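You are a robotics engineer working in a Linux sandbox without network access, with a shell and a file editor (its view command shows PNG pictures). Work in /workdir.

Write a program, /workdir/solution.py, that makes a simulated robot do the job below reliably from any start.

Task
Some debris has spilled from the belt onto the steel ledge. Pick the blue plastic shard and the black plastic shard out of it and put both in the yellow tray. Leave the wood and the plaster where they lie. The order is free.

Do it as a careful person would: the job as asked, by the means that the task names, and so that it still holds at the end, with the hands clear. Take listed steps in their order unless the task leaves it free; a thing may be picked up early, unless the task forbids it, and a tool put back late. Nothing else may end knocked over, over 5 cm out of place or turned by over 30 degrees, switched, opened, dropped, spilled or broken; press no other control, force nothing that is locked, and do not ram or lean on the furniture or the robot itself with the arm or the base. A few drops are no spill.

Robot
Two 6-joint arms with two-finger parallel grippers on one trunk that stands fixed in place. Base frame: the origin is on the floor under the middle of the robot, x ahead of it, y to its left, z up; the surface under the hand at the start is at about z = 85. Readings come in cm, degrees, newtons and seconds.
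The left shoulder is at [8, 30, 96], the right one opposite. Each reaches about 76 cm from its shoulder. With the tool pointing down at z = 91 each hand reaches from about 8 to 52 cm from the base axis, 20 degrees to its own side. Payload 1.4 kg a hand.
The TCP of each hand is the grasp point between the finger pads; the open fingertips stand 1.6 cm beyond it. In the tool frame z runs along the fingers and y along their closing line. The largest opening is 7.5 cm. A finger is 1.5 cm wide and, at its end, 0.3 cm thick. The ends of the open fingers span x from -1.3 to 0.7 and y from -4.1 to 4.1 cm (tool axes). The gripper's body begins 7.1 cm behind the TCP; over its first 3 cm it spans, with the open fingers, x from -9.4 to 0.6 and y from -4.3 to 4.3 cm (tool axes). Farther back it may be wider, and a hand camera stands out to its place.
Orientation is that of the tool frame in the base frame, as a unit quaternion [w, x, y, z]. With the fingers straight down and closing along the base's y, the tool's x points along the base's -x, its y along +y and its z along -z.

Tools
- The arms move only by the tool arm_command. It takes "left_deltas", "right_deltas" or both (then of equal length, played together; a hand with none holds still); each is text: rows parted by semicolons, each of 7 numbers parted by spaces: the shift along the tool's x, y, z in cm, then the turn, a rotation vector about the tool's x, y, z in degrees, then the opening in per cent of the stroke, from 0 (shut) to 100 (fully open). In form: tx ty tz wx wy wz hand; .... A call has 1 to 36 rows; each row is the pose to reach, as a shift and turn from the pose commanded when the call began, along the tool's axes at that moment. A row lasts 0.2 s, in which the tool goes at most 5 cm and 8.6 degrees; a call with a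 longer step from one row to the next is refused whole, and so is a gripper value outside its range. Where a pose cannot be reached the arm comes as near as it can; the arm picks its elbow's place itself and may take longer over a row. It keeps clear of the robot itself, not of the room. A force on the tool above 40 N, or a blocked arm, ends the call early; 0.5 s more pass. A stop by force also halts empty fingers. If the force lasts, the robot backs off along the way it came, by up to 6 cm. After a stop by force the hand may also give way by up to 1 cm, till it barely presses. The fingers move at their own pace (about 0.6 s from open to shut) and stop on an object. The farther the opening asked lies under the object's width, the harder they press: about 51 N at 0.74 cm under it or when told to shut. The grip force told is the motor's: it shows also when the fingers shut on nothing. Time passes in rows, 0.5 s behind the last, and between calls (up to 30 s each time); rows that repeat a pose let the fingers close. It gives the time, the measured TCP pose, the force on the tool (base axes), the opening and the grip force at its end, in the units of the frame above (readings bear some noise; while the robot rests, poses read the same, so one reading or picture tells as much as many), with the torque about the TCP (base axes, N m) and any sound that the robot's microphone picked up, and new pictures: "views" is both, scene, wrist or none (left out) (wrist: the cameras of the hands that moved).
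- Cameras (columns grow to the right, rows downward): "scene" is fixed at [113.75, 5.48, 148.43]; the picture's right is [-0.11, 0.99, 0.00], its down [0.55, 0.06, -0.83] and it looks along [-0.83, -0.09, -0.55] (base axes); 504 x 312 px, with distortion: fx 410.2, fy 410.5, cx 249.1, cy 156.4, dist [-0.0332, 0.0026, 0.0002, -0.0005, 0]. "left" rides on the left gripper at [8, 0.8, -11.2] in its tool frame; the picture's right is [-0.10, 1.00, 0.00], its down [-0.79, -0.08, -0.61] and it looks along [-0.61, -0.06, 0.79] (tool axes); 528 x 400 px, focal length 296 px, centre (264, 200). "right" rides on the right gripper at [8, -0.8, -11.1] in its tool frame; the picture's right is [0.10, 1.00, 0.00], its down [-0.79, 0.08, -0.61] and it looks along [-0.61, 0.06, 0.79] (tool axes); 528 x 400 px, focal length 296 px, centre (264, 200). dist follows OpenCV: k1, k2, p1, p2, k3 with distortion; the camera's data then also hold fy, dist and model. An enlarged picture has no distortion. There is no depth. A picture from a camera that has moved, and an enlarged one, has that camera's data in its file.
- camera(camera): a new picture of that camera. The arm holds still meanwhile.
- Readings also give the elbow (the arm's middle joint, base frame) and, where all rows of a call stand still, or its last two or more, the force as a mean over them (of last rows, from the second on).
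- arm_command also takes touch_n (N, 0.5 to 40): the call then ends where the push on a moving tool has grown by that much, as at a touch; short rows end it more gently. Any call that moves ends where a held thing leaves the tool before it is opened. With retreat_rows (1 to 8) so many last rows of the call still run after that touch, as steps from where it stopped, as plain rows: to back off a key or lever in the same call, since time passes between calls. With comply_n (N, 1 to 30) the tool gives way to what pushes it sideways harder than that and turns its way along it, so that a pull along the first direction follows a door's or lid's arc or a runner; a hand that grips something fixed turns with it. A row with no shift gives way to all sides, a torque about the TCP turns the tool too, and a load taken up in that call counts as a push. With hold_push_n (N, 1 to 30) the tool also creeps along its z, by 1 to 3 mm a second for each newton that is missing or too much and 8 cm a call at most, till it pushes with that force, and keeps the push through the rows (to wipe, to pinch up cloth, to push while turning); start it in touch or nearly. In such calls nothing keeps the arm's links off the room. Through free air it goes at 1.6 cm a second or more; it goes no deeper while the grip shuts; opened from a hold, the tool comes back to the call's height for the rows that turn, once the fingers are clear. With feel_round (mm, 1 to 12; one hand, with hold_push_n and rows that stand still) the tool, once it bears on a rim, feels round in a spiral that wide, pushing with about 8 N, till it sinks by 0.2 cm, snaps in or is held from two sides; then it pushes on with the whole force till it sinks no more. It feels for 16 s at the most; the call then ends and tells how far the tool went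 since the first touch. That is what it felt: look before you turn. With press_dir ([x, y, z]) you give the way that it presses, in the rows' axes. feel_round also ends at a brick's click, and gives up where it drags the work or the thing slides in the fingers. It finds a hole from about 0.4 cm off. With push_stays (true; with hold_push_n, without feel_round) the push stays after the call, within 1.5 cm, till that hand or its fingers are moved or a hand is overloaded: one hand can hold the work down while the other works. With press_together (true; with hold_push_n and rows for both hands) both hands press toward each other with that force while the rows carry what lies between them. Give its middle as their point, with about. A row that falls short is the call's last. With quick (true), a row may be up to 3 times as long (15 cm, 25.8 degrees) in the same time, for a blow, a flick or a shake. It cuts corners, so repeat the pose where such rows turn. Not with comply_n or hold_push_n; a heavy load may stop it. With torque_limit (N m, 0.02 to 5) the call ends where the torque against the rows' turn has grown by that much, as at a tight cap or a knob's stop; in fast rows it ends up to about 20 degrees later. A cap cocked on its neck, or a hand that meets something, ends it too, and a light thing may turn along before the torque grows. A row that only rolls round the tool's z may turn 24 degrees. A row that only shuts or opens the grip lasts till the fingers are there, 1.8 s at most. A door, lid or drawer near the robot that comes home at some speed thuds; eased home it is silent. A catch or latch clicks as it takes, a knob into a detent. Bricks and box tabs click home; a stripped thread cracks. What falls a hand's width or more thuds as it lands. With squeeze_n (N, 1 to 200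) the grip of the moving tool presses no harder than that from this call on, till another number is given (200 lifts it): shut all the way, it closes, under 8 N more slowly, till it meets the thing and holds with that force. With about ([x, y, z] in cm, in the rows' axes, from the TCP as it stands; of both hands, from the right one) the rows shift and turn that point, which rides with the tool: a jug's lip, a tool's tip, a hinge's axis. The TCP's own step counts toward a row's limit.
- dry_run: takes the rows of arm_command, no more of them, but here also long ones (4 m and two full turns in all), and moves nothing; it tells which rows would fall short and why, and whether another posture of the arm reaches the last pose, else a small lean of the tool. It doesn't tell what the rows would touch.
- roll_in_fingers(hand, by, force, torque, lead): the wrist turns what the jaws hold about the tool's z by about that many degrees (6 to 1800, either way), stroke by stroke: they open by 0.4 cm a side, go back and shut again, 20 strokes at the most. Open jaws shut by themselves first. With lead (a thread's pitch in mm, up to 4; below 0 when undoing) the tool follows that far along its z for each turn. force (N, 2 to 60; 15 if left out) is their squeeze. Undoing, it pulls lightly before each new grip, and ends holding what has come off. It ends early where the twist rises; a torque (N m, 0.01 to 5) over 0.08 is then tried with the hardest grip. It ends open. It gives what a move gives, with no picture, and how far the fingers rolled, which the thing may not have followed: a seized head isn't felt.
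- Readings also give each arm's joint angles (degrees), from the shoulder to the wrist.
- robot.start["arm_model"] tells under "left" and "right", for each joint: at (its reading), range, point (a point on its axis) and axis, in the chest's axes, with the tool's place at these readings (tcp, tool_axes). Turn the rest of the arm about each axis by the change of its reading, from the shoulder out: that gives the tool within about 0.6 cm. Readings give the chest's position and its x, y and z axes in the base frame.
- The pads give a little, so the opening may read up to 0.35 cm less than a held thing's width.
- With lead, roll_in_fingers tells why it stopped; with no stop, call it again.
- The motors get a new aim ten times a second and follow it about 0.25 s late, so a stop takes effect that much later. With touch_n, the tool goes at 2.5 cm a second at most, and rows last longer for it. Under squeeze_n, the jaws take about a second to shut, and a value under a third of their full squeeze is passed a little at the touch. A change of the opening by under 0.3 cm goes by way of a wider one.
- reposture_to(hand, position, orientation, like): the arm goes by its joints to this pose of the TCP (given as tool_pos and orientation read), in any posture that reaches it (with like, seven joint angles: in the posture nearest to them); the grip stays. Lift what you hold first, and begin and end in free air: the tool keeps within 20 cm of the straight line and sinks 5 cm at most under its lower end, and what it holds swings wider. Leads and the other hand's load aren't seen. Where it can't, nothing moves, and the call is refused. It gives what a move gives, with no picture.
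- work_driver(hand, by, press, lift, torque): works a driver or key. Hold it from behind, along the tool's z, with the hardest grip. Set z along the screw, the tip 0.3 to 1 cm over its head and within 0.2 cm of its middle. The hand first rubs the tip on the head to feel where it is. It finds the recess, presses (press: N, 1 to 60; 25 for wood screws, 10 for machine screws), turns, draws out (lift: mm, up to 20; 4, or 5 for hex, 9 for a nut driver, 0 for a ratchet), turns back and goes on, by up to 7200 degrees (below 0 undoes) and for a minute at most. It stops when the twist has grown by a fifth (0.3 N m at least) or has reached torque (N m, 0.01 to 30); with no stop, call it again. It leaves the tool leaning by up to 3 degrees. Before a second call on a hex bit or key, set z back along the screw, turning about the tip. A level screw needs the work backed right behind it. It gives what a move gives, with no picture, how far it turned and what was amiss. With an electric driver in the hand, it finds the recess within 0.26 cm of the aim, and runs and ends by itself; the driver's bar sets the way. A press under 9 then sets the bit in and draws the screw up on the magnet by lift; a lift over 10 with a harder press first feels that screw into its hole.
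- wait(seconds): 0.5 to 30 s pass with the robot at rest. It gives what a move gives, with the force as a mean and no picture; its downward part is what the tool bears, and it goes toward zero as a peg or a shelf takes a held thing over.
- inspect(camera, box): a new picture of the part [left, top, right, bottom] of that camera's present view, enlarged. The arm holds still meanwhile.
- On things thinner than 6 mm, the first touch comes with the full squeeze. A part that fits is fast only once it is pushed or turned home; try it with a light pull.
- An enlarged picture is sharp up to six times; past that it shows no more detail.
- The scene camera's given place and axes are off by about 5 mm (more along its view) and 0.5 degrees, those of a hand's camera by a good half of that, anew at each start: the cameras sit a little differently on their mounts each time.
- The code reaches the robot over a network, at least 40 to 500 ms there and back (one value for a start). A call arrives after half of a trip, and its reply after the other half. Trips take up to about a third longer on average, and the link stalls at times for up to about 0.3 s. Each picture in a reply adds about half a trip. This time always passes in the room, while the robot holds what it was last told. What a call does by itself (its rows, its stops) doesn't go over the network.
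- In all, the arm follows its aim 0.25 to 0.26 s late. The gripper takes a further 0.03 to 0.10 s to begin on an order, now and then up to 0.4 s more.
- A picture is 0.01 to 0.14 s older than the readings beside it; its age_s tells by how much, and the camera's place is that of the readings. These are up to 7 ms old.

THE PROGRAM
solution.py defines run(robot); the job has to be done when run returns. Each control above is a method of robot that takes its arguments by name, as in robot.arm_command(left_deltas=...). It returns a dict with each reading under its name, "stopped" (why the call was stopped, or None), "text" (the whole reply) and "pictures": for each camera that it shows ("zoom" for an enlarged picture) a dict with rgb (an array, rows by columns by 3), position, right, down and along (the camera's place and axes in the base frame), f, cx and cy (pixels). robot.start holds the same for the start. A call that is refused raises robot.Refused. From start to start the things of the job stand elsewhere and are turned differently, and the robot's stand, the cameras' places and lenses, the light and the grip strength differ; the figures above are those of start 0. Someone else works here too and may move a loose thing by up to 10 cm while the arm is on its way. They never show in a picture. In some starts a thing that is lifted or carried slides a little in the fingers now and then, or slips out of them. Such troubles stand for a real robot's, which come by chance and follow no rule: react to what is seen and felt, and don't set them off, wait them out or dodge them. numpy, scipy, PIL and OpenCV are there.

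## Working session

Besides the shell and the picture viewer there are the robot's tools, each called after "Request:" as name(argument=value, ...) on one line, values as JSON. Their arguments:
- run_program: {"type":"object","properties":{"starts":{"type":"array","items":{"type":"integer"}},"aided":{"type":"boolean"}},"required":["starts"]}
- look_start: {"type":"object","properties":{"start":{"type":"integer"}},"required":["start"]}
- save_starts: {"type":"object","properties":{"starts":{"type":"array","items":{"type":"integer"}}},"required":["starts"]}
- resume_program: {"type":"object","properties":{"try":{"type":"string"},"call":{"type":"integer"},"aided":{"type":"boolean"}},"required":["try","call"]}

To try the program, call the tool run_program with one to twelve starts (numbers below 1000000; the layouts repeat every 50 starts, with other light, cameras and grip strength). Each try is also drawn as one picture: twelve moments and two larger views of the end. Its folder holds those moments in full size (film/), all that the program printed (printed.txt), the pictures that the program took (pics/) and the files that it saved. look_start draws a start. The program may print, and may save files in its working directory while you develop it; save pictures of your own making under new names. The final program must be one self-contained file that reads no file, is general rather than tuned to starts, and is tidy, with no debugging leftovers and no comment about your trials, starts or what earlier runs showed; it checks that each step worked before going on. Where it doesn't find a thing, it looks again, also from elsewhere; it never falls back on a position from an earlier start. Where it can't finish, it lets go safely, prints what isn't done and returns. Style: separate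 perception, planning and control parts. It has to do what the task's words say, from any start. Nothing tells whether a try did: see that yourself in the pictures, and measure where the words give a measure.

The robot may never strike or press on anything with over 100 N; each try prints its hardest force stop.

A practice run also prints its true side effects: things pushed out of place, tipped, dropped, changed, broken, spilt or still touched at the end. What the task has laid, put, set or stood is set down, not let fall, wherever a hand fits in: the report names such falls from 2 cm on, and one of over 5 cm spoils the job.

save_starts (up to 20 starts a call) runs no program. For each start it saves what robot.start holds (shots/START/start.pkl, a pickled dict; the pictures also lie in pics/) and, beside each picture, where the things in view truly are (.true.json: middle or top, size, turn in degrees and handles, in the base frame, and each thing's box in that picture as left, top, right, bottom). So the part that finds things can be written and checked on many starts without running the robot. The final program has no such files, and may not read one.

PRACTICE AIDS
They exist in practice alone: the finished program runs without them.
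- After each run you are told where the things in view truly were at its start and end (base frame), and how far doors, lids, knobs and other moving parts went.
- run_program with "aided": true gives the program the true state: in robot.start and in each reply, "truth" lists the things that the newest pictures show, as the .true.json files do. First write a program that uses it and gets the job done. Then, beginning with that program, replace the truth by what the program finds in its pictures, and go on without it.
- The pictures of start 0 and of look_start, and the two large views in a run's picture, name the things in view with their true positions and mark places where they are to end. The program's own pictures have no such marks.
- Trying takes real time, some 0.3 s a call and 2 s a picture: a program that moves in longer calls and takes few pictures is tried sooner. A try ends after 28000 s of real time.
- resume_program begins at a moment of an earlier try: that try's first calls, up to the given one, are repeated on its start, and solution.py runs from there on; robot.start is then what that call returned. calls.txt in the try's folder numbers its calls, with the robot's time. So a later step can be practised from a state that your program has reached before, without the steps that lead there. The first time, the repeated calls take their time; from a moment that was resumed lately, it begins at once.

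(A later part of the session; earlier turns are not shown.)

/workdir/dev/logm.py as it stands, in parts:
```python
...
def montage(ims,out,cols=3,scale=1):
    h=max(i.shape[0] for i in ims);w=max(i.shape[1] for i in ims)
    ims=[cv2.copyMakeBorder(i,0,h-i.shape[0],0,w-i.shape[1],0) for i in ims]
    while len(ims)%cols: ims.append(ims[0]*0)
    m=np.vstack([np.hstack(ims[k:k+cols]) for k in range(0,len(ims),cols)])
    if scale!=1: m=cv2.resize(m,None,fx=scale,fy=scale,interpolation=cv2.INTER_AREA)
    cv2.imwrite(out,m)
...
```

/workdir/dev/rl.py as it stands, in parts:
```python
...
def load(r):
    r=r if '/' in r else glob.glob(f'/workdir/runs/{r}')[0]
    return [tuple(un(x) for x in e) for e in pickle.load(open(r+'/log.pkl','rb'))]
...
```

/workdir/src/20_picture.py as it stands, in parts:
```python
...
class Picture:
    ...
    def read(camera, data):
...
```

```bash
cd /workdir && cat dev/rl.py dev/sum.py dev/wrap.py dev/ed.py dev/build.sh; ls runs | tail -20; python3 dev/sum.py 013
```

```text
# read a run log:  rl.py RUN [from to]
exec(''.join(open(f).read() for f in sorted(__import__('glob').glob('/workdir/src/[0-4]*.py'))))
import sys,pickle,glob,json,time
sys.path.insert(0,'/workdir/dev'); from logm import montage
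np.set_printoptions(suppress=True,linewidth=200,legacy='1.25')
C={'Pose':Pose,'Picture':Picture,'Sighting':Sighting,'Kind':Kind,'Landing':Landing,'Tray':Tray}
def un(v):
    if isinstance(v,dict) and '_c' in v: return C[v['_c']](**{k:un(x) for k,x in v.items() if k!='_c'}) if v['_c'] in C else v
    if isinstance(v,list): return [un(x) for x in v]
    return v
def load(r):
    r=r if '/' in r else glob.glob(f'/workdir/runs/{r}')[0]
    return [tuple(un(x) for x in e) for e in pickle.load(open(r+'/log.pkl','rb'))]
def truths(o):
    T={}
    for t in o.get('truth',[]):
        if t['name']=='plastic tray': T['tray']=t
        if t['name']=='plastic shard' and t['size'][0] in(7.9,4.5): T['blue' if t['size'][0]>6 else 'black']=t
        if t['name']=='pine splinter' and t['size'][0]==2.7: T['wood']=t
    return T
def asmove(m): return None if m is None else (lambda p:m[0]+p@np.array([m[1]-m[0],(m[1]-m[0])[::-1]*[-1,1]]))
def drawn(p,sh,move=None):
    im=p.rgb[...,::-1].copy(); im=np.uint8(np.clip(im*1.25,0,255))
    cv2.drawContours(im,[c[:,None] for c in contours(p.hidden)],-1,(0,200,200),1)
    if sh is not None:
        if move is not None: sh=sh.moved(move)
        for poly,z,col in((sh.outline,sh.kind.thickness,(0,255,0)),(sh.wood,sh.kind.thickness+.2,(0,0,255))):
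            if poly is not None: cv2.polylines(im,[np.int32(p.project(at_height(poly,sh.level+z)).round())],True,col,1)
        for q in p.project(at_height(sh.clutter,sh.level+.3)): cv2.circle(im,np.int32(q),1,(255,0,255))
    return im
_seen={}
def changed(o):
    s=''
    for k,t in truths(o).items():
        v=f"{k}{t['centre']}{t['yaw']:.0f}"+(f" tilt{t['tilt']}" if t.get('tilt') else '')
        if _seen.get(k)!=v: s+=' '+v; _seen[k]=v
    return s
if __name__=='__main__':
    L=load(sys.argv[1]); lo,hi=(map(int,sys.argv[2:4]) if len(sys.argv)>3 and sys.argv[2][0]!='-' else (0,9999)); n=0; ims=[]; ch={h:Chain(L[0][3],h) for h in SIDES}
    for e in L:
        if e[0]=='call': n=e[4]
        if not lo<=n<=hi: 
            if e[0]=='>play': h,aim,err=e[1]
            continue
        if e[0]=='>play': h,aim,err=e[1]
        elif e[0]=='call' and n and '-q' not in sys.argv or e[0]=='call' and n and (e[3].get('stopped') or 'grip' in e[1] or 'set_fingers<set_down' in e[1]):
            o=e[3]
            if 'left_width' not in o: continue
            ch[h].error=err; r=tool_reading(o,h); P=ch[h].true_pose(r,joint_reading(o,h)[ch[h].live])
            print(n,f"{o['clock']:.0f}s",e[1][:28],h[0],'tip',P.tip.round(2),'lag',(r.tip-aim.tip).round(2),turn_vector(r.axes@aim.axes.T).round(1),'w',o[h+'_width'],'F',o[h+'_force'][2],o['stopped'] or '','OOR' if 'out of reach' in o['text'] else '',changed(o))
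        elif e[0]=='study':
            sh=e[2]; print('   study',sh.kind.colour,None if sh is None else (sh.middle.round(2),np.round(extent(sh.outline),1),round(sh.doubt,1),sh.wood is not None)); ims.append(drawn(e[1][0],sh)); ims.append(drawn(e[1][1],sh)); cv2.putText(ims[-1],str(n),(5,20),0,.7,(0,0,255),2)
        elif e[0]=='refind':
            p,sh=e[1]; m=asmove(e[2]); print('   refind',None if m is None else ((m(sh.middle)-sh.middle).round(2),round(np.degrees(np.arctan2(*(e[2][1]-e[2][0])[::-1])),1))); ims.append(drawn(p,sh,m)); cv2.putText(ims[-1],str(n),(5,20),0,.7,(0,0,255),2)
        elif e[0]=='>home_in': g=e[1][2]; print('   GRASP',g.pose.tip.round(2),f"y{np.degrees(np.arctan2(-g.pose.axes[0,1],g.pose.axes[1,1])):.0f}p{np.degrees(np.arcsin(-g.pose.axes[2,0])):.0f}",'op',g.opening,'' if g.slide is None else f'SLIDE{g.slide.round(1)}','cost',round(g.cost,1),'state',e[1][3].round(1)[[0,1,2,9,10,11,12,13,14,15,16,17,18,19,20]])
        elif e[0]=='best_supported': print('   leads',[p.round(1) for p in e[2]],len(e[1][0]))
        elif e[0] in('print','cpu'): print('  ',e)
    if ims: montage(ims[:12],'/workdir/dev/m1.png',3)
# one-paragraph summary of runs: sum.py PREFIX
__name__='x'; exec(open('/workdir/dev/rl.py').read())
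for r in sorted(glob.glob(f'/workdir/runs/{sys.argv[1]}*')):
    try: L=load(r)
    except Exception as e: print(r,e); continue
    out=[]; n=0; T0={}; T={}; touches=0
    for e in L:
        if e[0]=='call':
            n=e[4]; o=e[3]; T.update(truths(o)); [T0.setdefault(k,v) for k,v in T.items()]
            if 'set_fingers<grip' in e[1]: out.append(f"w{o[h+'_width']}")
            if 'rest<track' in e[1]: out.append('.')
            if o.get('stopped'): out.append(f"STOP@{n}")
        elif e[0]=='>play': h=e[1][0]
        elif e[0]=='>home_in':
            sh,g=e[1][1:3]; out.append(f" |{n} {h[0]} {'slide' if g.slide is not None else 'wood' if sh.wood is not None else sh.kind.colour} y{np.degrees(np.arctan2(-g.pose.axes[0,1],g.pose.axes[1,1])):.0f}p{np.degrees(np.arcsin(-g.pose.axes[2,0])):.0f}c{g.cost:.0f}")
        elif e[0]=='best_supported': out.append('S')
        elif e[0]=='print' and 'lies in the tray' not in e[1]: out.append(f' [{n}: {e[1][-300:]}]')
        elif e[0]=='cpu': out.append(f' calls {n} cpu {e[1]:.0f}')
    for k in('wood','tray'):
        if k in T: out.append(f" {k} {np.linalg.norm(np.subtract(T[k]['centre'],T0[k]['centre'])[:2]):.1f}cm {(T[k]['yaw']-T0[k]['yaw']+180)%360-180:.0f}deg")
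    print(r.split('/')[-1],''.join(out))


# ---- development logging (not part of the final program)
import pickle as _pickle, time as _time, traceback as _tb
_LOG = []
def _plain(v):
    if hasattr(v, '__dataclass_fields__'): return {'_c': type(v).__name__, **{k: _plain(getattr(v, k)) for k in v.__dataclass_fields__}}
    if isinstance(v, (list, tuple)): return [_plain(x) for x in v]
    if callable(v): return np.array([v(np.array(p, float)) for p in ((0, 0), (1, 0))])
    return v
class _Proxy:
    def __init__(s, r): s._r = r; s.start = r.start; s.Refused = r.Refused; s.n = 0; _LOG.append(('call', 'start', {}, dict(r.start), 0))
    def __getattr__(s, n):
        import inspect
        def f(**k):
            o = getattr(s._r, n)(**k); s.n += 1
            where = '<'.join(fr.function for fr in inspect.stack(0)[2:6] if fr.function not in ('g', 'run'))
            _LOG.append(('call', where, k, dict(o), s.n)); return o
        return f
def _spy(name, keep=lambda a: a):
    f = globals()[name]
    def g(*a, **k):
        r = f(*a, **k); _LOG.append((name, _plain(keep(a)), _plain(r))); return r
    globals()[name] = g
for _n in ('refind', 'study'): _spy(_n)
_spy('best_supported')
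def _spym(cls, name, what):
    f = getattr(cls, name)
    def g(s, *a, **k):
        _LOG.append(('>' + name, _plain(what(s, *a)))); return f(s, *a, **k)
    setattr(cls, name, g)
_spym(Job, 'home_in', lambda s, arm, shard, grasp: [arm.hand, shard, grasp, s.eyes.tracker.state.copy()])
_spym(Arm, 'hop', lambda s, t, r: [t, s.pose])
_spym(Arm, 'play', lambda s, aims: [s.hand, aims[-1], s.chain.error.copy()])
_spym(Arm, 'grip', lambda s, *a: [s.pose])
_run = run
_print = print
def print(*a):
    _LOG.append(('print', ' '.join(map(str, a)))); _print(*a)
def run(robot):
    t = _time.process_time()
    try: _run(_Proxy(robot))
    except Exception: print(_tb.format_exc())
    _LOG.append(('cpu', _time.process_time() - t))
    _pickle.dump(_LOG, open('log.pkl', 'wb'))
def sub(f,a,b):
    f='/workdir/src/'+f
    s=open(f).read(); assert s.count(a)==1,(f,s.count(a),a); open(f,'w').write(s.replace(a,b))
def between(f,a,b,new):
    f='/workdir/src/'+f
    s=open(f).read(); i=s.index(a); j=s.index(b,i) if b else len(s); open(f,'w').write(s[:i]+new+s[j:])
#!/bin/bash
cd /workdir; cat src/*.py > solution.py
[ "$1" = final ] || cat dev/wrap.py >> solution.py
python3 -c "import ast;ast.parse(open('solution.py').read())" && wc -l solution.py
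006_start14
006_start2
006_start8
007_start2
008_start10
008_start4
008_start8
009_start10
010_start56
010_start57
010_start60
010_start63
010_start67
011_start10
012_start10
013_start10
013_start15
013_start16
013_start18
013_start8
013_start10 SS |17 r black y-24p-0c1...w4.22 |46 l wood y-45p30c4...w1.31 |66 l slide y-0p24c7.... |87 l blue y114p-0c3...w3.25 calls 116 cpu 68 wood 2.6cm 2deg tray 0.0cm 0deg
013_start15 SS |17 r black y-0p24c2...w1.57 |48 l wood y-35p40c13....w0.01 [65: blue shard: the fingers hold nothing] |69 l slide y105p-0c8. [71: blue shard: it is no longer where it was] |74 l slide y105p-0c8. [76: blue shard: it is no longer where it was] |79 l slide y105p-0c8. [81: blue shard: it is no longer where it was] |84 l slide y105p-0c8. [86: blue shard: it is no longer where it was] |89 l slide y105p-0c8. [91: blue shard: it is no longer where it was] |94 l slide y105p-0c8. [96: blue shard: it is no longer where it was] |99 l slide y105p-0c8. [101: blue shard: it is no longer where it was] |104 l slide y105p-0c8. [106: blue shard: it is no longer where it was] |109 l slide y105p-0c8. [111: blue shard: it is no longer where it was] |114 l slide y105p-0c8. [116: blue shard: it is no longer where it was] |119 l slide y105p-0c8. [121: blue shard: it is no longer where it was] |124 l slide y105p-0c8. [126: blue shard: it is no longer where it was] |129 l slide y105p-0c7. [131: blue shard: it is no longer where it was] [132: not done: the blue shard was not seen in the tray] calls 132 cpu 122 wood 14.1cm -83deg tray 0.0cm 0deg
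013_start16 SS |17 r black y30p24c6.. [21: black shard: it is no longer where it was] |25 r black y30p24c6...w0.0 [41: black shard: the fingers hold nothing] |47 r black y6p24c4...w1.56SS |92 l wood y15p35c29.....w0.0 [117: blue shard: the fingers hold nothing] |121 l blue y-54p40c41.....w0.0 [148: blue shard: the fingers hold nothing] |154 l blue y-36p40c30....w0.02 [174: blue shard: the fingers hold nothing] [181: blue shard: it is not to be seen]SS [201: blue shard: it is not to be seen]SS [221: blue shard: it is not to be seen]SS [241: blue shard: it is not to be seen]SS [261: blue shard: it is not to be seen]SS [281: blue shard: it is not to be seen]SS [301: blue shard: it is not to be seen]SS [321: blue shard: it is not to be seen]SS [341: blue shard: it is not to be seen]SS [361: blue shard: it is not to be seen]SS [381: blue shard: it is not to be seen] [382: not done: the blue shard was not seen in the tray] calls 382 cpu 337 wood 2.9cm -49deg tray 0.0cm 0deg
013_start18 SS [20: black shard: it is not to be seen]SS [40: black shard: it is not to be seen]SS [60: black shard: it is not to be seen]SS [80: black shard: it is not to be seen] |84 l wood y95p-0c2... [94: blue shard: the hand did not get to its place] |98 l wood y95p-0c2... [109: blue shard: it is no longer where it was] |113 l wood y95p-0c2... [123: blue shard: it is no longer where it was] |127 l wood y95p-0c1... [138: blue shard: it is no longer where it was]SS [158: black shard: it is not to be seen]SS [178: black shard: it is not to be seen]SS [198: black shard: it is not to be seen]SS [218: black shard: it is not to be seen] |222 l wood y95p-0c1... [233: blue shard: it is no longer where it was] |237 l wood y90p-0c2... [248: blue shard: the hand did not get to its place] |252 l wood y90p-0c2... [263: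 blue shard: the hand did not get to its place] |267 l wood y95p-0c2... [276: blue shard: the hand did not get to its place]SS [296: black shard: it is not to be seen]SS [316: black shard: it is not to be seen]SS [336: black shard: it is not to be seen]SS [356: black shard: it is not to be seen] |360 l wood y95p-0c2... [370: blue shard: the hand did not get to its place] |374 l wood y95p-0c2... [384: blue shard: the hand did not get to its place] |388 l wood y95p-0c2.. [392: blue shard: it is no longer where it was] |395 l wood y90p-0c2... [404: blue shard: it is no longer where it was]SS [424: black shard: it is not to be seen]SS [444: black shard: it is not to be seen] |448 l wood y95p-0c1... [460: blue shard: the hand did not get to its place] |464 l wood y95p-0c2.. [468: blue shard: it is no longer where it was] [470: not done: the black shard was not seen in the tray] [470: not done: the blue shard was not seen in the tray] calls 470 cpu 359 wood 0.3cm -1deg tray 0.0cm 0deg
013_start8 SS |17 r black y-36p8c1...w1.59 |46 l wood y-25p30c4....w1.37 |70 l blue y114p-0c5...w3.17 calls 100 cpu 43 wood 3.5cm 0deg tray 0.1cm 0deg
```

```bash
cd /workdir && python3 dev/rl.py 013_start18 0 125 | cut -c1-230 | head -150
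```

```text
1 5s follow<go<park r tip [ 32.84 -41.91 101.88] lag [ 0.04  0.09 -0.46] [-0.2  0.7 -0.4] w 7.5 F -1.3    blue[49.2, 18.3, 85.1]-93 tray[55.3, -4.9, 88.7]-101 black[67.3, -26.9, 85.4]135 wood[48.7, 16.3, 85.5]-100
2 8s follow<go<look_from l tip [ 34.8   39.95 102.01] lag [-0.   -0.05 -0.33] [0.2 0.8 0.1] w 0.53 F -2.9   
3 9s rest<look_from<survey l tip [ 34.8   39.95 102.02] lag [-0.   -0.05 -0.32] [0.2 0.8 0.1] w 0.53 F -1.4   
4 13s follow<go<look_from l tip [ 34.65  22.15 102.41] lag [-0.15  0.15  0.07] [-0.5 -0.3 -0.2] w 0.53 F -1.6   
5 14s rest<look_from<survey l tip [ 34.65  22.15 102.41] lag [-0.15  0.15  0.07] [-0.5 -0.3 -0.2] w 0.53 F -2.7   
6 17s follow<go<look_from l tip [ 45.5   30.04 100.55] lag [-0.3   0.04  0.21] [0.  0.4 0.1] w 0.53 F -2.2   
7 18s rest<look_from<survey l tip [ 45.5   30.05 100.56] lag [-0.3   0.05  0.22] [0.  0.4 0.1] w 0.53 F -3.6   
8 22s follow<go<park l tip [ 33.04  42.06 102.23] lag [ 0.23  0.06 -0.11] [0.1 0.4 0.1] w 0.53 F 0.0   
9 24s follow<go<look_from r tip [ 34.59 -39.94 102.36] lag [-0.21  0.06  0.02] [ 0.1 -0.4  0. ] w 0.44 F -2.3   
10 24s rest<look_from<survey r tip [ 34.59 -39.94 102.36] lag [-0.21  0.06  0.02] [ 0.1 -0.4  0. ] w 0.44 F -1.9   
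11 28s follow<go<look_from r tip [ 34.81 -21.94 102.25] lag [ 0.01  0.06 -0.09] [0.2 0.9 0.2] w 0.44 F 3.3   
12 29s rest<look_from<survey r tip [ 34.81 -21.95 102.24] lag [ 0.01  0.05 -0.1 ] [0.2 0.9 0.2] w 0.44 F 2.3   
13 33s follow<go<look_from r tip [ 45.84 -29.97 100.47] lag [0.04 0.03 0.13] [-0.1 -0.3 -0.2] w 0.44 F -3.0   
14 34s rest<look_from<survey r tip [ 45.85 -29.98 100.47] lag [0.05 0.02 0.13] [-0.1 -0.3 -0.2] w 0.44 F -3.1   
   leads [array([ 67.5, -25.6])] 6
   leads [array([49.9, 20.2])] 3
15 47s follow<go<look_from r tip [ 60.72 -29.28  97.37] lag [-0.24  0.11  0.46] [-0.3 -0.2 -0.3] w 0.44 F -3.0   
16 48s rest<look_from<examine r tip [ 60.73 -29.29  97.36] lag [-0.23  0.1   0.45] [-0.3 -0.2 -0.3] w 0.44 F -2.8   
17 52s follow<go<look_from r tip [ 62.03 -25.74  94.61] lag [-0.09 -0.1  -0.22] [0.2 0.2 0.4] w 0.44 F 1.8   
18 53s rest<look_from<examine r tip [ 62.03 -25.74  94.61] lag [-0.09 -0.1  -0.22] [0.2 0.2 0.4] w 0.44 F 3.0   
19 56s follow<go<look_from r tip [ 61.99 -25.66  94.56] lag [-0.12 -0.02 -0.27] [0.1 0.4 0.1] w 0.44 F 3.6   
20 56s rest<look_from<examine r tip [ 61.98 -25.64  94.39] lag [-0.14  0.01 -0.44] [0.  0.6 0. ] w 0.44 F 1.9   
   ('print', 'black shard: it is not to be seen')
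21 62s follow<go<park r tip [ 33.12 -42.05 102.33] lag [ 0.32 -0.05 -0.01] [-0.3  0.1 -0.2] w 0.44 F 2.9   
22 66s follow<go<look_from l tip [49.77 24.29 99.49] lag [-0.18  0.25  0.21] [ 0.2 -0.2  0.4] w 0.53 F -3.8   
23 67s rest<look_from<survey l tip [49.78 24.29 99.5 ] lag [-0.17  0.25  0.22] [ 0.2 -0.2  0.4] w 0.53 F -1.9   
24 72s follow<go<look_from l tip [40.06 48.01 99.92] lag [ 0.26  0.01 -0.42] [-0.5  0.3 -0.7] w 0.53 F 2.0   
25 73s rest<look_from<survey l tip [40.06 48.01 99.92] lag [ 0.26  0.01 -0.42] [-0.5  0.3 -0.7] w 0.53 F 1.9   
26 78s follow<go<look_from l tip [ 28.95  30.05 100.22] lag [ 0.11  0.05 -0.16] [-0.3  0.5  0.1] w 0.53 F 2.4   
27 78s rest<look_from<survey l tip [ 28.95  30.05 100.23] lag [ 0.11  0.05 -0.15] [-0.3  0.5  0.1] w 0.53 F 1.2   
28 82s follow<go<park l tip [ 32.74  41.96 102.26] lag [-0.07 -0.04 -0.08] [0.4 0.2 0. ] w 0.53 F -1.7   
29 86s follow<go<look_from r tip [ 49.53 -24.16  99.34] lag [-0.42 -0.11  0.07] [-0.   0.3 -0.2] w 0.44 F -2.7   
30 87s rest<look_from<survey r tip [ 49.53 -24.16  99.35] lag [-0.42 -0.11  0.08] [-0.   0.3 -0.2] w 0.44 F -3.1   
31 92s follow<go<look_from r tip [ 40.07 -47.85 100.05] lag [ 0.26  0.15 -0.28] [0.2 0.2 0.4] w 0.44 F 2.7   
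32 92s rest<look_from<survey r tip [ 40.07 -47.85 100.05] lag [ 0.26  0.15 -0.29] [0.2 0.3 0.4] w 0.44 F 1.7   
33 97s follow<go<look_from r tip [ 28.87 -30.01 100.46] lag [ 0.03 -0.01  0.08] [0.1 0.3 0.1] w 0.44 F 2.6   
34 98s rest<look_from<survey r tip [ 28.87 -30.01 100.45] lag [ 0.03 -0.01  0.07] [0.1 0.3 0.1] w 0.44 F 2.6   
   leads [array([ 67.4, -26. ])] 6
   leads [array([49.4, 19.4])] 1
35 114s follow<go<look_from r tip [ 62.72 -28.85  94.87] lag [-0.08 -0.18  0.04] [-0.5  0.  -0.6] w 0.44 F -3.0   
36 114s rest<look_from<examine r tip [ 62.74 -28.85  94.91] lag [-0.07 -0.18  0.08] [-0.4 -0.1 -0.6] w 0.44 F -3.2   
37 118s follow<go<look_from r tip [ 64.24 -26.07  92.21] lag [-0.02 -0.06 -0.55] [-0.1  0.4  0.5] w 0.44 F 1.5   
38 119s rest<look_from<examine r tip [ 64.29 -26.06  92.72] lag [ 0.03 -0.04 -0.03] [ 0.1 -0.1  0.3] w 0.44 F 2.8   
39 122s follow<go<look_from r tip [ 62.03 -26.22  94.15] lag [-0.05 -0.21 -0.68] [-0.2  0.6  0.2] w 0.44 F 2.6   
40 123s rest<look_from<examine r tip [ 62.03 -26.2   94.15] lag [-0.05 -0.19 -0.68] [-0.3  0.6  0.3] w 0.44 F 2.3   
   ('print', 'black shard: it is not to be seen')
41 129s follow<go<park r tip [ 33.1  -42.06 102.12] lag [ 0.3  -0.06 -0.22] [-0.4 -0.1 -0.2] w 0.44 F 2.0   
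42 134s follow<go<look_from l tip [49.89  8.22 99.56] lag [-0.05  0.22  0.29] [-0.1  0.1 -0.3] w 0.53 F -5.1   
43 135s rest<look_from<survey l tip [49.91  8.22 99.59] lag [-0.02  0.22  0.32] [-0.1 -0.  -0.3] w 0.53 F -2.7   
44 140s follow<go<look_from l tip [52.11 40.08 98.73] lag [ 0.03  0.08 -0.54] [0.1 1.  0.2] w 0.53 F 2.1   
45 141s rest<look_from<survey l tip [52.11 40.08 98.73] lag [ 0.03  0.08 -0.54] [0.1 1.  0.2] w 0.53 F 1.3   
46 146s follow<go<look_from l tip [ 29.    10.   100.14] lag [ 0.15 -0.   -0.24] [-0.3  0.2 -0.2] w 0.53 F 2.9   
47 147s rest<look_from<survey l tip [ 29.    10.01 100.13] lag [ 0.15  0.01 -0.25] [-0.3  0.2 -0.2] w 0.53 F 1.1   
48 153s follow<go<park l tip [ 32.89  41.94 102.23] lag [ 0.09 -0.06 -0.11] [0.  0.4 0.2] w 0.53 F 0.4   
49 159s follow<go<look_from r tip [49.98 -7.86 98.5 ] lag [ 0.05  0.14 -0.77] [-0.2  0.7  0.2] w 0.44 F 2.8   
50 160s rest<look_from<survey r tip [49.98 -7.86 98.52] lag [ 0.05  0.14 -0.75] [-0.2  0.7  0.2] w 0.44 F 3.1   
51 165s follow<go<look_from r tip [ 52.08 -39.87  98.69] lag [-0.01  0.13 -0.58] [ 0.1  1.  -0.1] w 0.44 F 1.9   
52 166s rest<look_from<survey r tip [ 52.08 -39.87  98.69] lag [-0.01  0.13 -0.58] [ 0.1  1.  -0.2] w 0.44 F 3.1   
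53 172s follow<go<look_from r tip [ 29.05  -9.93 100.24] lag [ 0.2   0.07 -0.14] [0.2 0.4 0.1] w 0.44 F 1.5   
54 173s rest<look_from<survey r tip [ 29.04  -9.93 100.24] lag [ 0.19  0.07 -0.14] [0.2 0.4 0.1] w 0.44 F 2.1   
   leads [array([ 67.4, -26.1])] 6
   leads [array([49.3, 19.8])] 2
55 188s follow<go<look_from r tip [ 62.97 -28.77  95.26] lag [0.23 0.   0.43] [-0.3 -0.6 -0.2] w 0.44 F -3.6   
56 189s rest<look_from<examine r tip [ 62.98 -28.78  95.31] lag [ 0.24 -0.01  0.48] [-0.3 -0.7 -0.2] w 0.44 F -1.9   
57 193s follow<go<look_from r tip [ 64.2  -26.25  93.14] lag [ 0.01 -0.14  0.38] [ 0.  -0.2  0.3] w 0.44 F -2.5   
58 194s rest<look_from<examine r tip [ 64.24 -26.24  93.19] lag [ 0.05 -0.13  0.43] [ 0.  -0.3  0.3] w 0.44 F -1.1   
59 197s follow<go<look_from r tip [ 62.15 -26.19  94.77] lag [ 0.11 -0.08 -0.06] [ 0.1 -0.2  0.3] w 0.44 F 4.0   
60 198s rest<look_from<examine r tip [ 62.   -26.16  94.5 ] lag [-0.03 -0.05 -0.33] [0.1 0.3 0.3] w 0.44 F 4.4   
   ('print', 'black shard: it is not to be seen')
61 204s follow<go<park r tip [ 33.09 -42.05 102.31] lag [ 0.29 -0.05 -0.03] [-0.3  0.  -0.1] w 0.44 F 4.7   
62 205s follow<go<look_from l tip [ 34.6   40.06 102.43] lag [-0.21  0.06  0.09] [-0.2  0.1 -0.1] w 0.53 F -2.9   
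63 206s rest<look_from<survey l tip [ 34.6   40.06 102.43] lag [-0.21  0.06  0.09] [-0.2  0.1 -0.1] w 0.53 F -2.0   
64 210s follow<go<look_from l tip [ 34.81  22.05 102.37] lag [0.   0.05 0.03] [-0.4 -0.2 -0.2] w 0.53 F 1.7   
65 211s rest<look_from<survey l tip [ 34.81  22.05 102.37] lag [0.   0.05 0.03] [-0.4 -0.2 -0.2] w 0.53 F 1.4   
66 215s follow<go<look_from l tip [ 45.55  29.97 100.45] lag [-0.25 -0.03  0.11] [ 0.4 -0.2 -0.1] w 0.53 F -1.1   
67 216s rest<look_from<survey l tip [ 45.55  29.98 100.45] lag [-0.25 -0.02  0.11] [ 0.4 -0.2 -0.1] w 0.53 F -0.8   
68 220s follow<go<park l tip [ 32.93  42.01 102.23] lag [ 0.13  0.01 -0.11] [-0.1  0.7  0.1] w 0.53 F 1.6   
69 222s follow<go<look_from r tip [ 34.75 -39.88 102.37] lag [-0.05  0.12  0.03] [-0.1 -0.3  0.3] w 0.44 F -5.0   
70 223s rest<look_from<survey r tip [ 34.75 -39.89 102.37] lag [-0.05  0.11  0.03] [-0.1 -0.3  0.3] w 0.44 F -2.6   
71 227s follow<go<look_from r tip [ 34.8  -22.01 102.14] lag [-0.   -0.01 -0.19] [0.  0.7 0.3] w 0.44 F 1.7   
72 228s rest<look_from<survey r tip [ 34.8  -22.   102.14] lag [-0.    0.   -0.19] [0.  0.7 0.3] w 0.44 F 2.1   
73 231s follow<go<look_from r tip [ 45.84 -29.99 100.4 ] lag [0.04 0.01 0.06] [-0.2 -0.3 -0.3] w 0.44 F -5.0   
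74 232s rest<look_from<survey r tip [ 45.84 -30.01 100.41] lag [ 0.04 -0.01  0.07] [-0.2 -0.3 -0.3] w 0.44 F -2.6   
   leads [array([ 67.4, -26.1])] 6
   leads [array([49.7, 19.6])] 3
75 246s follow<go<look_from r tip [ 60.54 -29.65  97.22] lag [-0.32  0.2   0.32] [-0.2  0.1 -0.1] w 0.44 F -1.6   
76 246s rest<look_from<examine r tip [ 60.54 -29.65  97.22] lag [-0.32  0.2   0.32] [-0.2  0.1 -0.1] w 0.44 F -2.5   
77 250s follow<go<look_from r tip [ 64.15 -26.14  93.19] lag [-0.04 -0.04  0.43] [ 0.  -0.4  0.2] w 0.44 F -2.6   
78 251s rest<look_from<examine r tip [ 64.16 -26.14  93.2 ] lag [-0.03 -0.04  0.44] [ 0.  -0.4  0.2] w 0.44 F -1.9   
79 254s follow<go<look_from r tip [ 61.93 -26.23  94.28] lag [-0.09 -0.14 -0.55] [ 0.   0.6 -0.1] w 0.44 F 2.5   
80 255s rest<look_from<examine r tip [ 61.91 -26.24  94.26] lag [-0.1  -0.15 -0.57] [ 0.   0.7 -0.1] w 0.44 F 2.3   
   ('print', 'black shard: it is not to be seen')
81 261s follow<go<park r tip [ 33.07 -42.04 102.16] lag [ 0.27 -0.04 -0.18] [-0.4 -0.1 -0.3] w 0.44 F 2.6   
82 266s follow<go<look_from l tip [49.27 19.67 93.66] lag [-0.31  0.11  0.26] [-0.2  0.2 -0.3] w 0.53 F 0.6   
83 266s rest<look_from<examine l tip [49.27 19.68 93.64] lag [-0.31  0.12  0.24] [-0.2  0.3 -0.3] w 0.53 F 0.2   
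   study blue (array([49.72, 19.59]), array([6.9, 3.3]), 1.7, True)
   GRASP [49.09 17.13 85.3 ] y95p-0 op 2.6  cost 1.8 state [55.5 -4.3 79.5 -1.   0.7 -0.1  0.2  0.2  0.4  2.4  0.4  0.6  0.3  0.6 -0.1]
85 276s follow<go<home_in l tip [49.14 17.15 89.59] lag [0.05 0.02 0.79] [-0.2 -0.9 -0.6] w 2.65 F 1.6   
86 277s rest<track<home_in l tip [49.13 17.15 89.58] lag [0.04 0.02 0.78] [-0.2 -0.8 -0.6] w 2.65 F 1.5   
   refind (array([0.16, 0.18]), 0.1)
87 281s glide<hop l tip [49.37 17.47 87.98] lag [0.16 0.17 0.68] [-0.2 -0.6 -0.2] w 2.65 F 1.2   
88 282s rest<track<home_in l tip [49.36 17.46 87.97] lag [0.15 0.16 0.67] [-0.2 -0.6 -0.2] w 2.65 F 0.9   
   refind (array([-0.45,  1.06]), -0.3)
89 285s glide<hop l tip [48.72 18.4  87.28] lag [ 0.08  0.18 -0.02] [-0.3  0.   0.1] w 2.65 F 1.1   
90 287s glide<shift<lower l tip [48.87 18.35 86.29] lag [0.23 0.14 0.57] [-0.4 -0.8  0.1] w 2.65 F 1.3   
91 288s glide<shift<lower l tip [48.87 18.35 86.01] lag [0.23 0.14 0.64] [-0.4 -0.8  0.1] w 2.65 F 2.3   
92 289s glide<shift<lower l tip [48.88 18.33 85.98] lag [0.24 0.12 0.96] [-0.4 -0.9  0.1] w 2.62 F 5.3   
93 290s glide<shift<lower l tip [48.89 18.31 85.96] lag [0.25 0.1  1.29] [-0.4 -1.   0.1] w 2.62 F 5.5   
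94 291s rest<track<home_in l tip [48.9  18.31 85.97] lag [0.26 0.1  1.3 ] [-0.4 -1.   0.1] w 2.62 F 5.9   
   refind (array([47.54, 14.93]), -5.6)
   ('print', 'blue shard: the hand did not get to its place')
95 294s glide<shift<lift l tip [48.36 18.4  89.21] lag [-0.28  0.19 -0.76] [-0.   1.   0.1] w 2.64 F -2.6   
96 300s follow<go<look_from l tip [49.47 19.67 93.7 ] lag [-0.11  0.08  0.3 ] [-0.3 -0.1  0.3] w 0.48 F -2.1   
97 301s rest<look_from<examine l tip [49.47 19.67 93.7 ] lag [-0.11  0.08  0.3 ] [-0.3 -0.1  0.3] w 0.48 F -1.4   
   study blue (array([49.76, 19.59]), array([6.9, 3.3]), 1.7, True)
   GRASP [49.11 17.13 85.3 ] y95p-0 op 2.6  cost 2.1 state [55.6 -4.3 79.5 -0.9  0.7 -0.2  0.2  0.3  0.5  2.4  0.4  0.6  0.3  0.6 -0.1]
99 311s follow<go<home_in l tip [49.22 17.19 89.45] lag [0.11 0.06 0.65] [-0.1 -0.6 -0.3] w 2.61 F 2.0   
100 312s rest<track<home_in l tip [49.21 17.19 89.44] lag [0.1  0.06 0.64] [-0.1 -0.6 -0.3] w 2.61 F 1.6   
   refind (array([0.09, 0.09]), -0.0)
101 315s glide<hop l tip [49.27 17.33 87.95] lag [0.17 0.17 0.65] [-0.4 -0.9 -0.1] w 2.61 F 1.3   
102 316s rest<track<home_in l tip [49.27 17.33 87.94] lag [0.17 0.17 0.64] [-0.4 -0.9 -0.1] w 2.61 F 1.4   
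   refind (array([-0.42,  1.24]), 0.2)
103 320s glide<hop l tip [48.67 18.42 87.24] lag [ 0.06  0.13 -0.06] [-0.1  0.2 -0.1] w 2.61 F 0.8   
104 323s glide<hop l tip [48.68 18.44 87.32] lag [-0.05  0.11  0.02] [-0.1  0.2  0.1] w 2.61 F 0.4   
105 324s glide<shift<lower l tip [48.88 18.45 86.25] lag [0.15 0.13 0.57] [-0.2 -0.6  0.1] w 2.61 F 1.5   
106 326s glide<shift<lower l tip [48.94 18.44 85.98] lag [0.22 0.12 0.65] [-0.2 -0.7  0.1] w 2.61 F 2.3   
107 327s glide<shift<lower l tip [48.96 18.46 85.95] lag [0.24 0.14 0.97] [-0.2 -0.7  0.1] w 2.61 F 4.5   
108 328s glide<shift<lower l tip [48.97 18.44 85.93] lag [0.25 0.12 1.3 ] [-0.2 -0.8  0.1] w 2.6 F 6.7   
109 329s rest<track<home_in l tip [48.98 18.43 85.93] lag [0.26 0.11 1.3 ] [-0.2 -0.8  0.1] w 2.6 F 5.6   
   refind None
   ('print', 'blue shard: it is no longer where it was')
110 331s glide<shift<lift l tip [48.48 18.51 89.05] lag [-0.25  0.19 -0.88] [-0.   1.2  0.1] w 2.61 F -2.6   
111 338s follow<go<look_from l tip [49.49 19.76 93.79] lag [-0.12  0.16  0.39] [-0.3 -0.2  0.4] w 0.61 F -1.8   
112 339s rest<look_from<examine l tip [49.49 19.75 93.79] lag [-0.12  0.15  0.39] [-0.3 -0.2  0.4] w 0.61 F -2.5   
   study blue (array([49.77, 19.54]), array([6.9, 3.3]), 1.7, True)
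   GRASP [49.11 17.08 85.3 ] y95p-0 op 2.6  cost 2.0 state [55.5 -4.3 79.5 -0.8  0.6 -0.3  0.3  0.3  0.5  2.4  0.4  0.6  0.3  0.6 -0.1]
114 348s follow<go<home_in l tip [49.23 17.19 89.39] lag [0.11 0.11 0.59] [ 0.1 -0.8 -0.4] w 2.59 F 1.3   
115 349s rest<track<home_in l tip [49.23 17.19 89.38] lag [0.11 0.11 0.58] [ 0.1 -0.8 -0.4] w 2.59 F 1.3   
   refind (array([0.1 , 0.11]), 0.1)
116 353s glide<hop l tip [49.25 17.29 87.98] lag [0.13 0.21 0.68] [-0.1 -0.8 -0.2] w 2.59 F 0.4   
117 354s rest<track<home_in l tip [49.25 17.28 87.98] lag [0.13 0.2  0.68] [-0.1 -0.8 -0.2] w 2.59 F 1.0   
   refind (array([-0.45,  1.2 ]), -0.4)
118 357s glide<hop l tip [48.56 18.47 87.14] lag [-0.06  0.28 -0.16] [-0.1  0.1 -0.1] w 2.59 F 1.7   
119 360s glide<hop l tip [48.77 18.28 87.25] lag [-0.05  0.17 -0.05] [-0.1  0.4 -0. ] w 2.59 F 0.9   
120 362s glide<shift<lower l tip [48.95 18.26 86.23] lag [0.13 0.14 0.48] [-0.4 -0.4 -0. ] w 2.59 F 1.4   
121 363s glide<shift<lower l tip [49.08 18.23 86.03] lag [0.26 0.11 0.63] [-0.3 -0.6 -0. ] w 2.59 F 2.8    blue[49.2, 18.3, 85.2]-93
122 364s glide<shift<lower l tip [49.08 18.23 86.01] lag [0.26 0.11 0.96] [-0.3 -0.6 -0. ] w 2.59 F 3.0    blue[49.2, 18.3, 85.1]-93
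123 365s rest<track<home_in l tip [49.09 18.23 86.01] lag [0.27 0.11 0.96] [-0.3 -0.6 -0. ] w 2.59 F 4.2    wood[48.7, 16.2, 85.5]-100
   refind None
   ('print', 'blue shard: it is no longer where it was')
```

```bash
cd /workdir && python3 dev/rl.py 013_start18 82 110 -q >/dev/null; cp dev/m1.png dev/m2.png; python3 - <<'E'
__name__='x'; exec(open('/workdir/dev/rl.py').read())
L=load('013_start18')
ims=[]
for e in L:
    if e[0]=='call' and e[4] in (14,16,18,36,38,40):
        ims.append(e[3]['pictures']['right']['rgb'][...,::-1].copy())
montage(ims,'/workdir/dev/m1.png',3)
E
```

```text
(no output)
```

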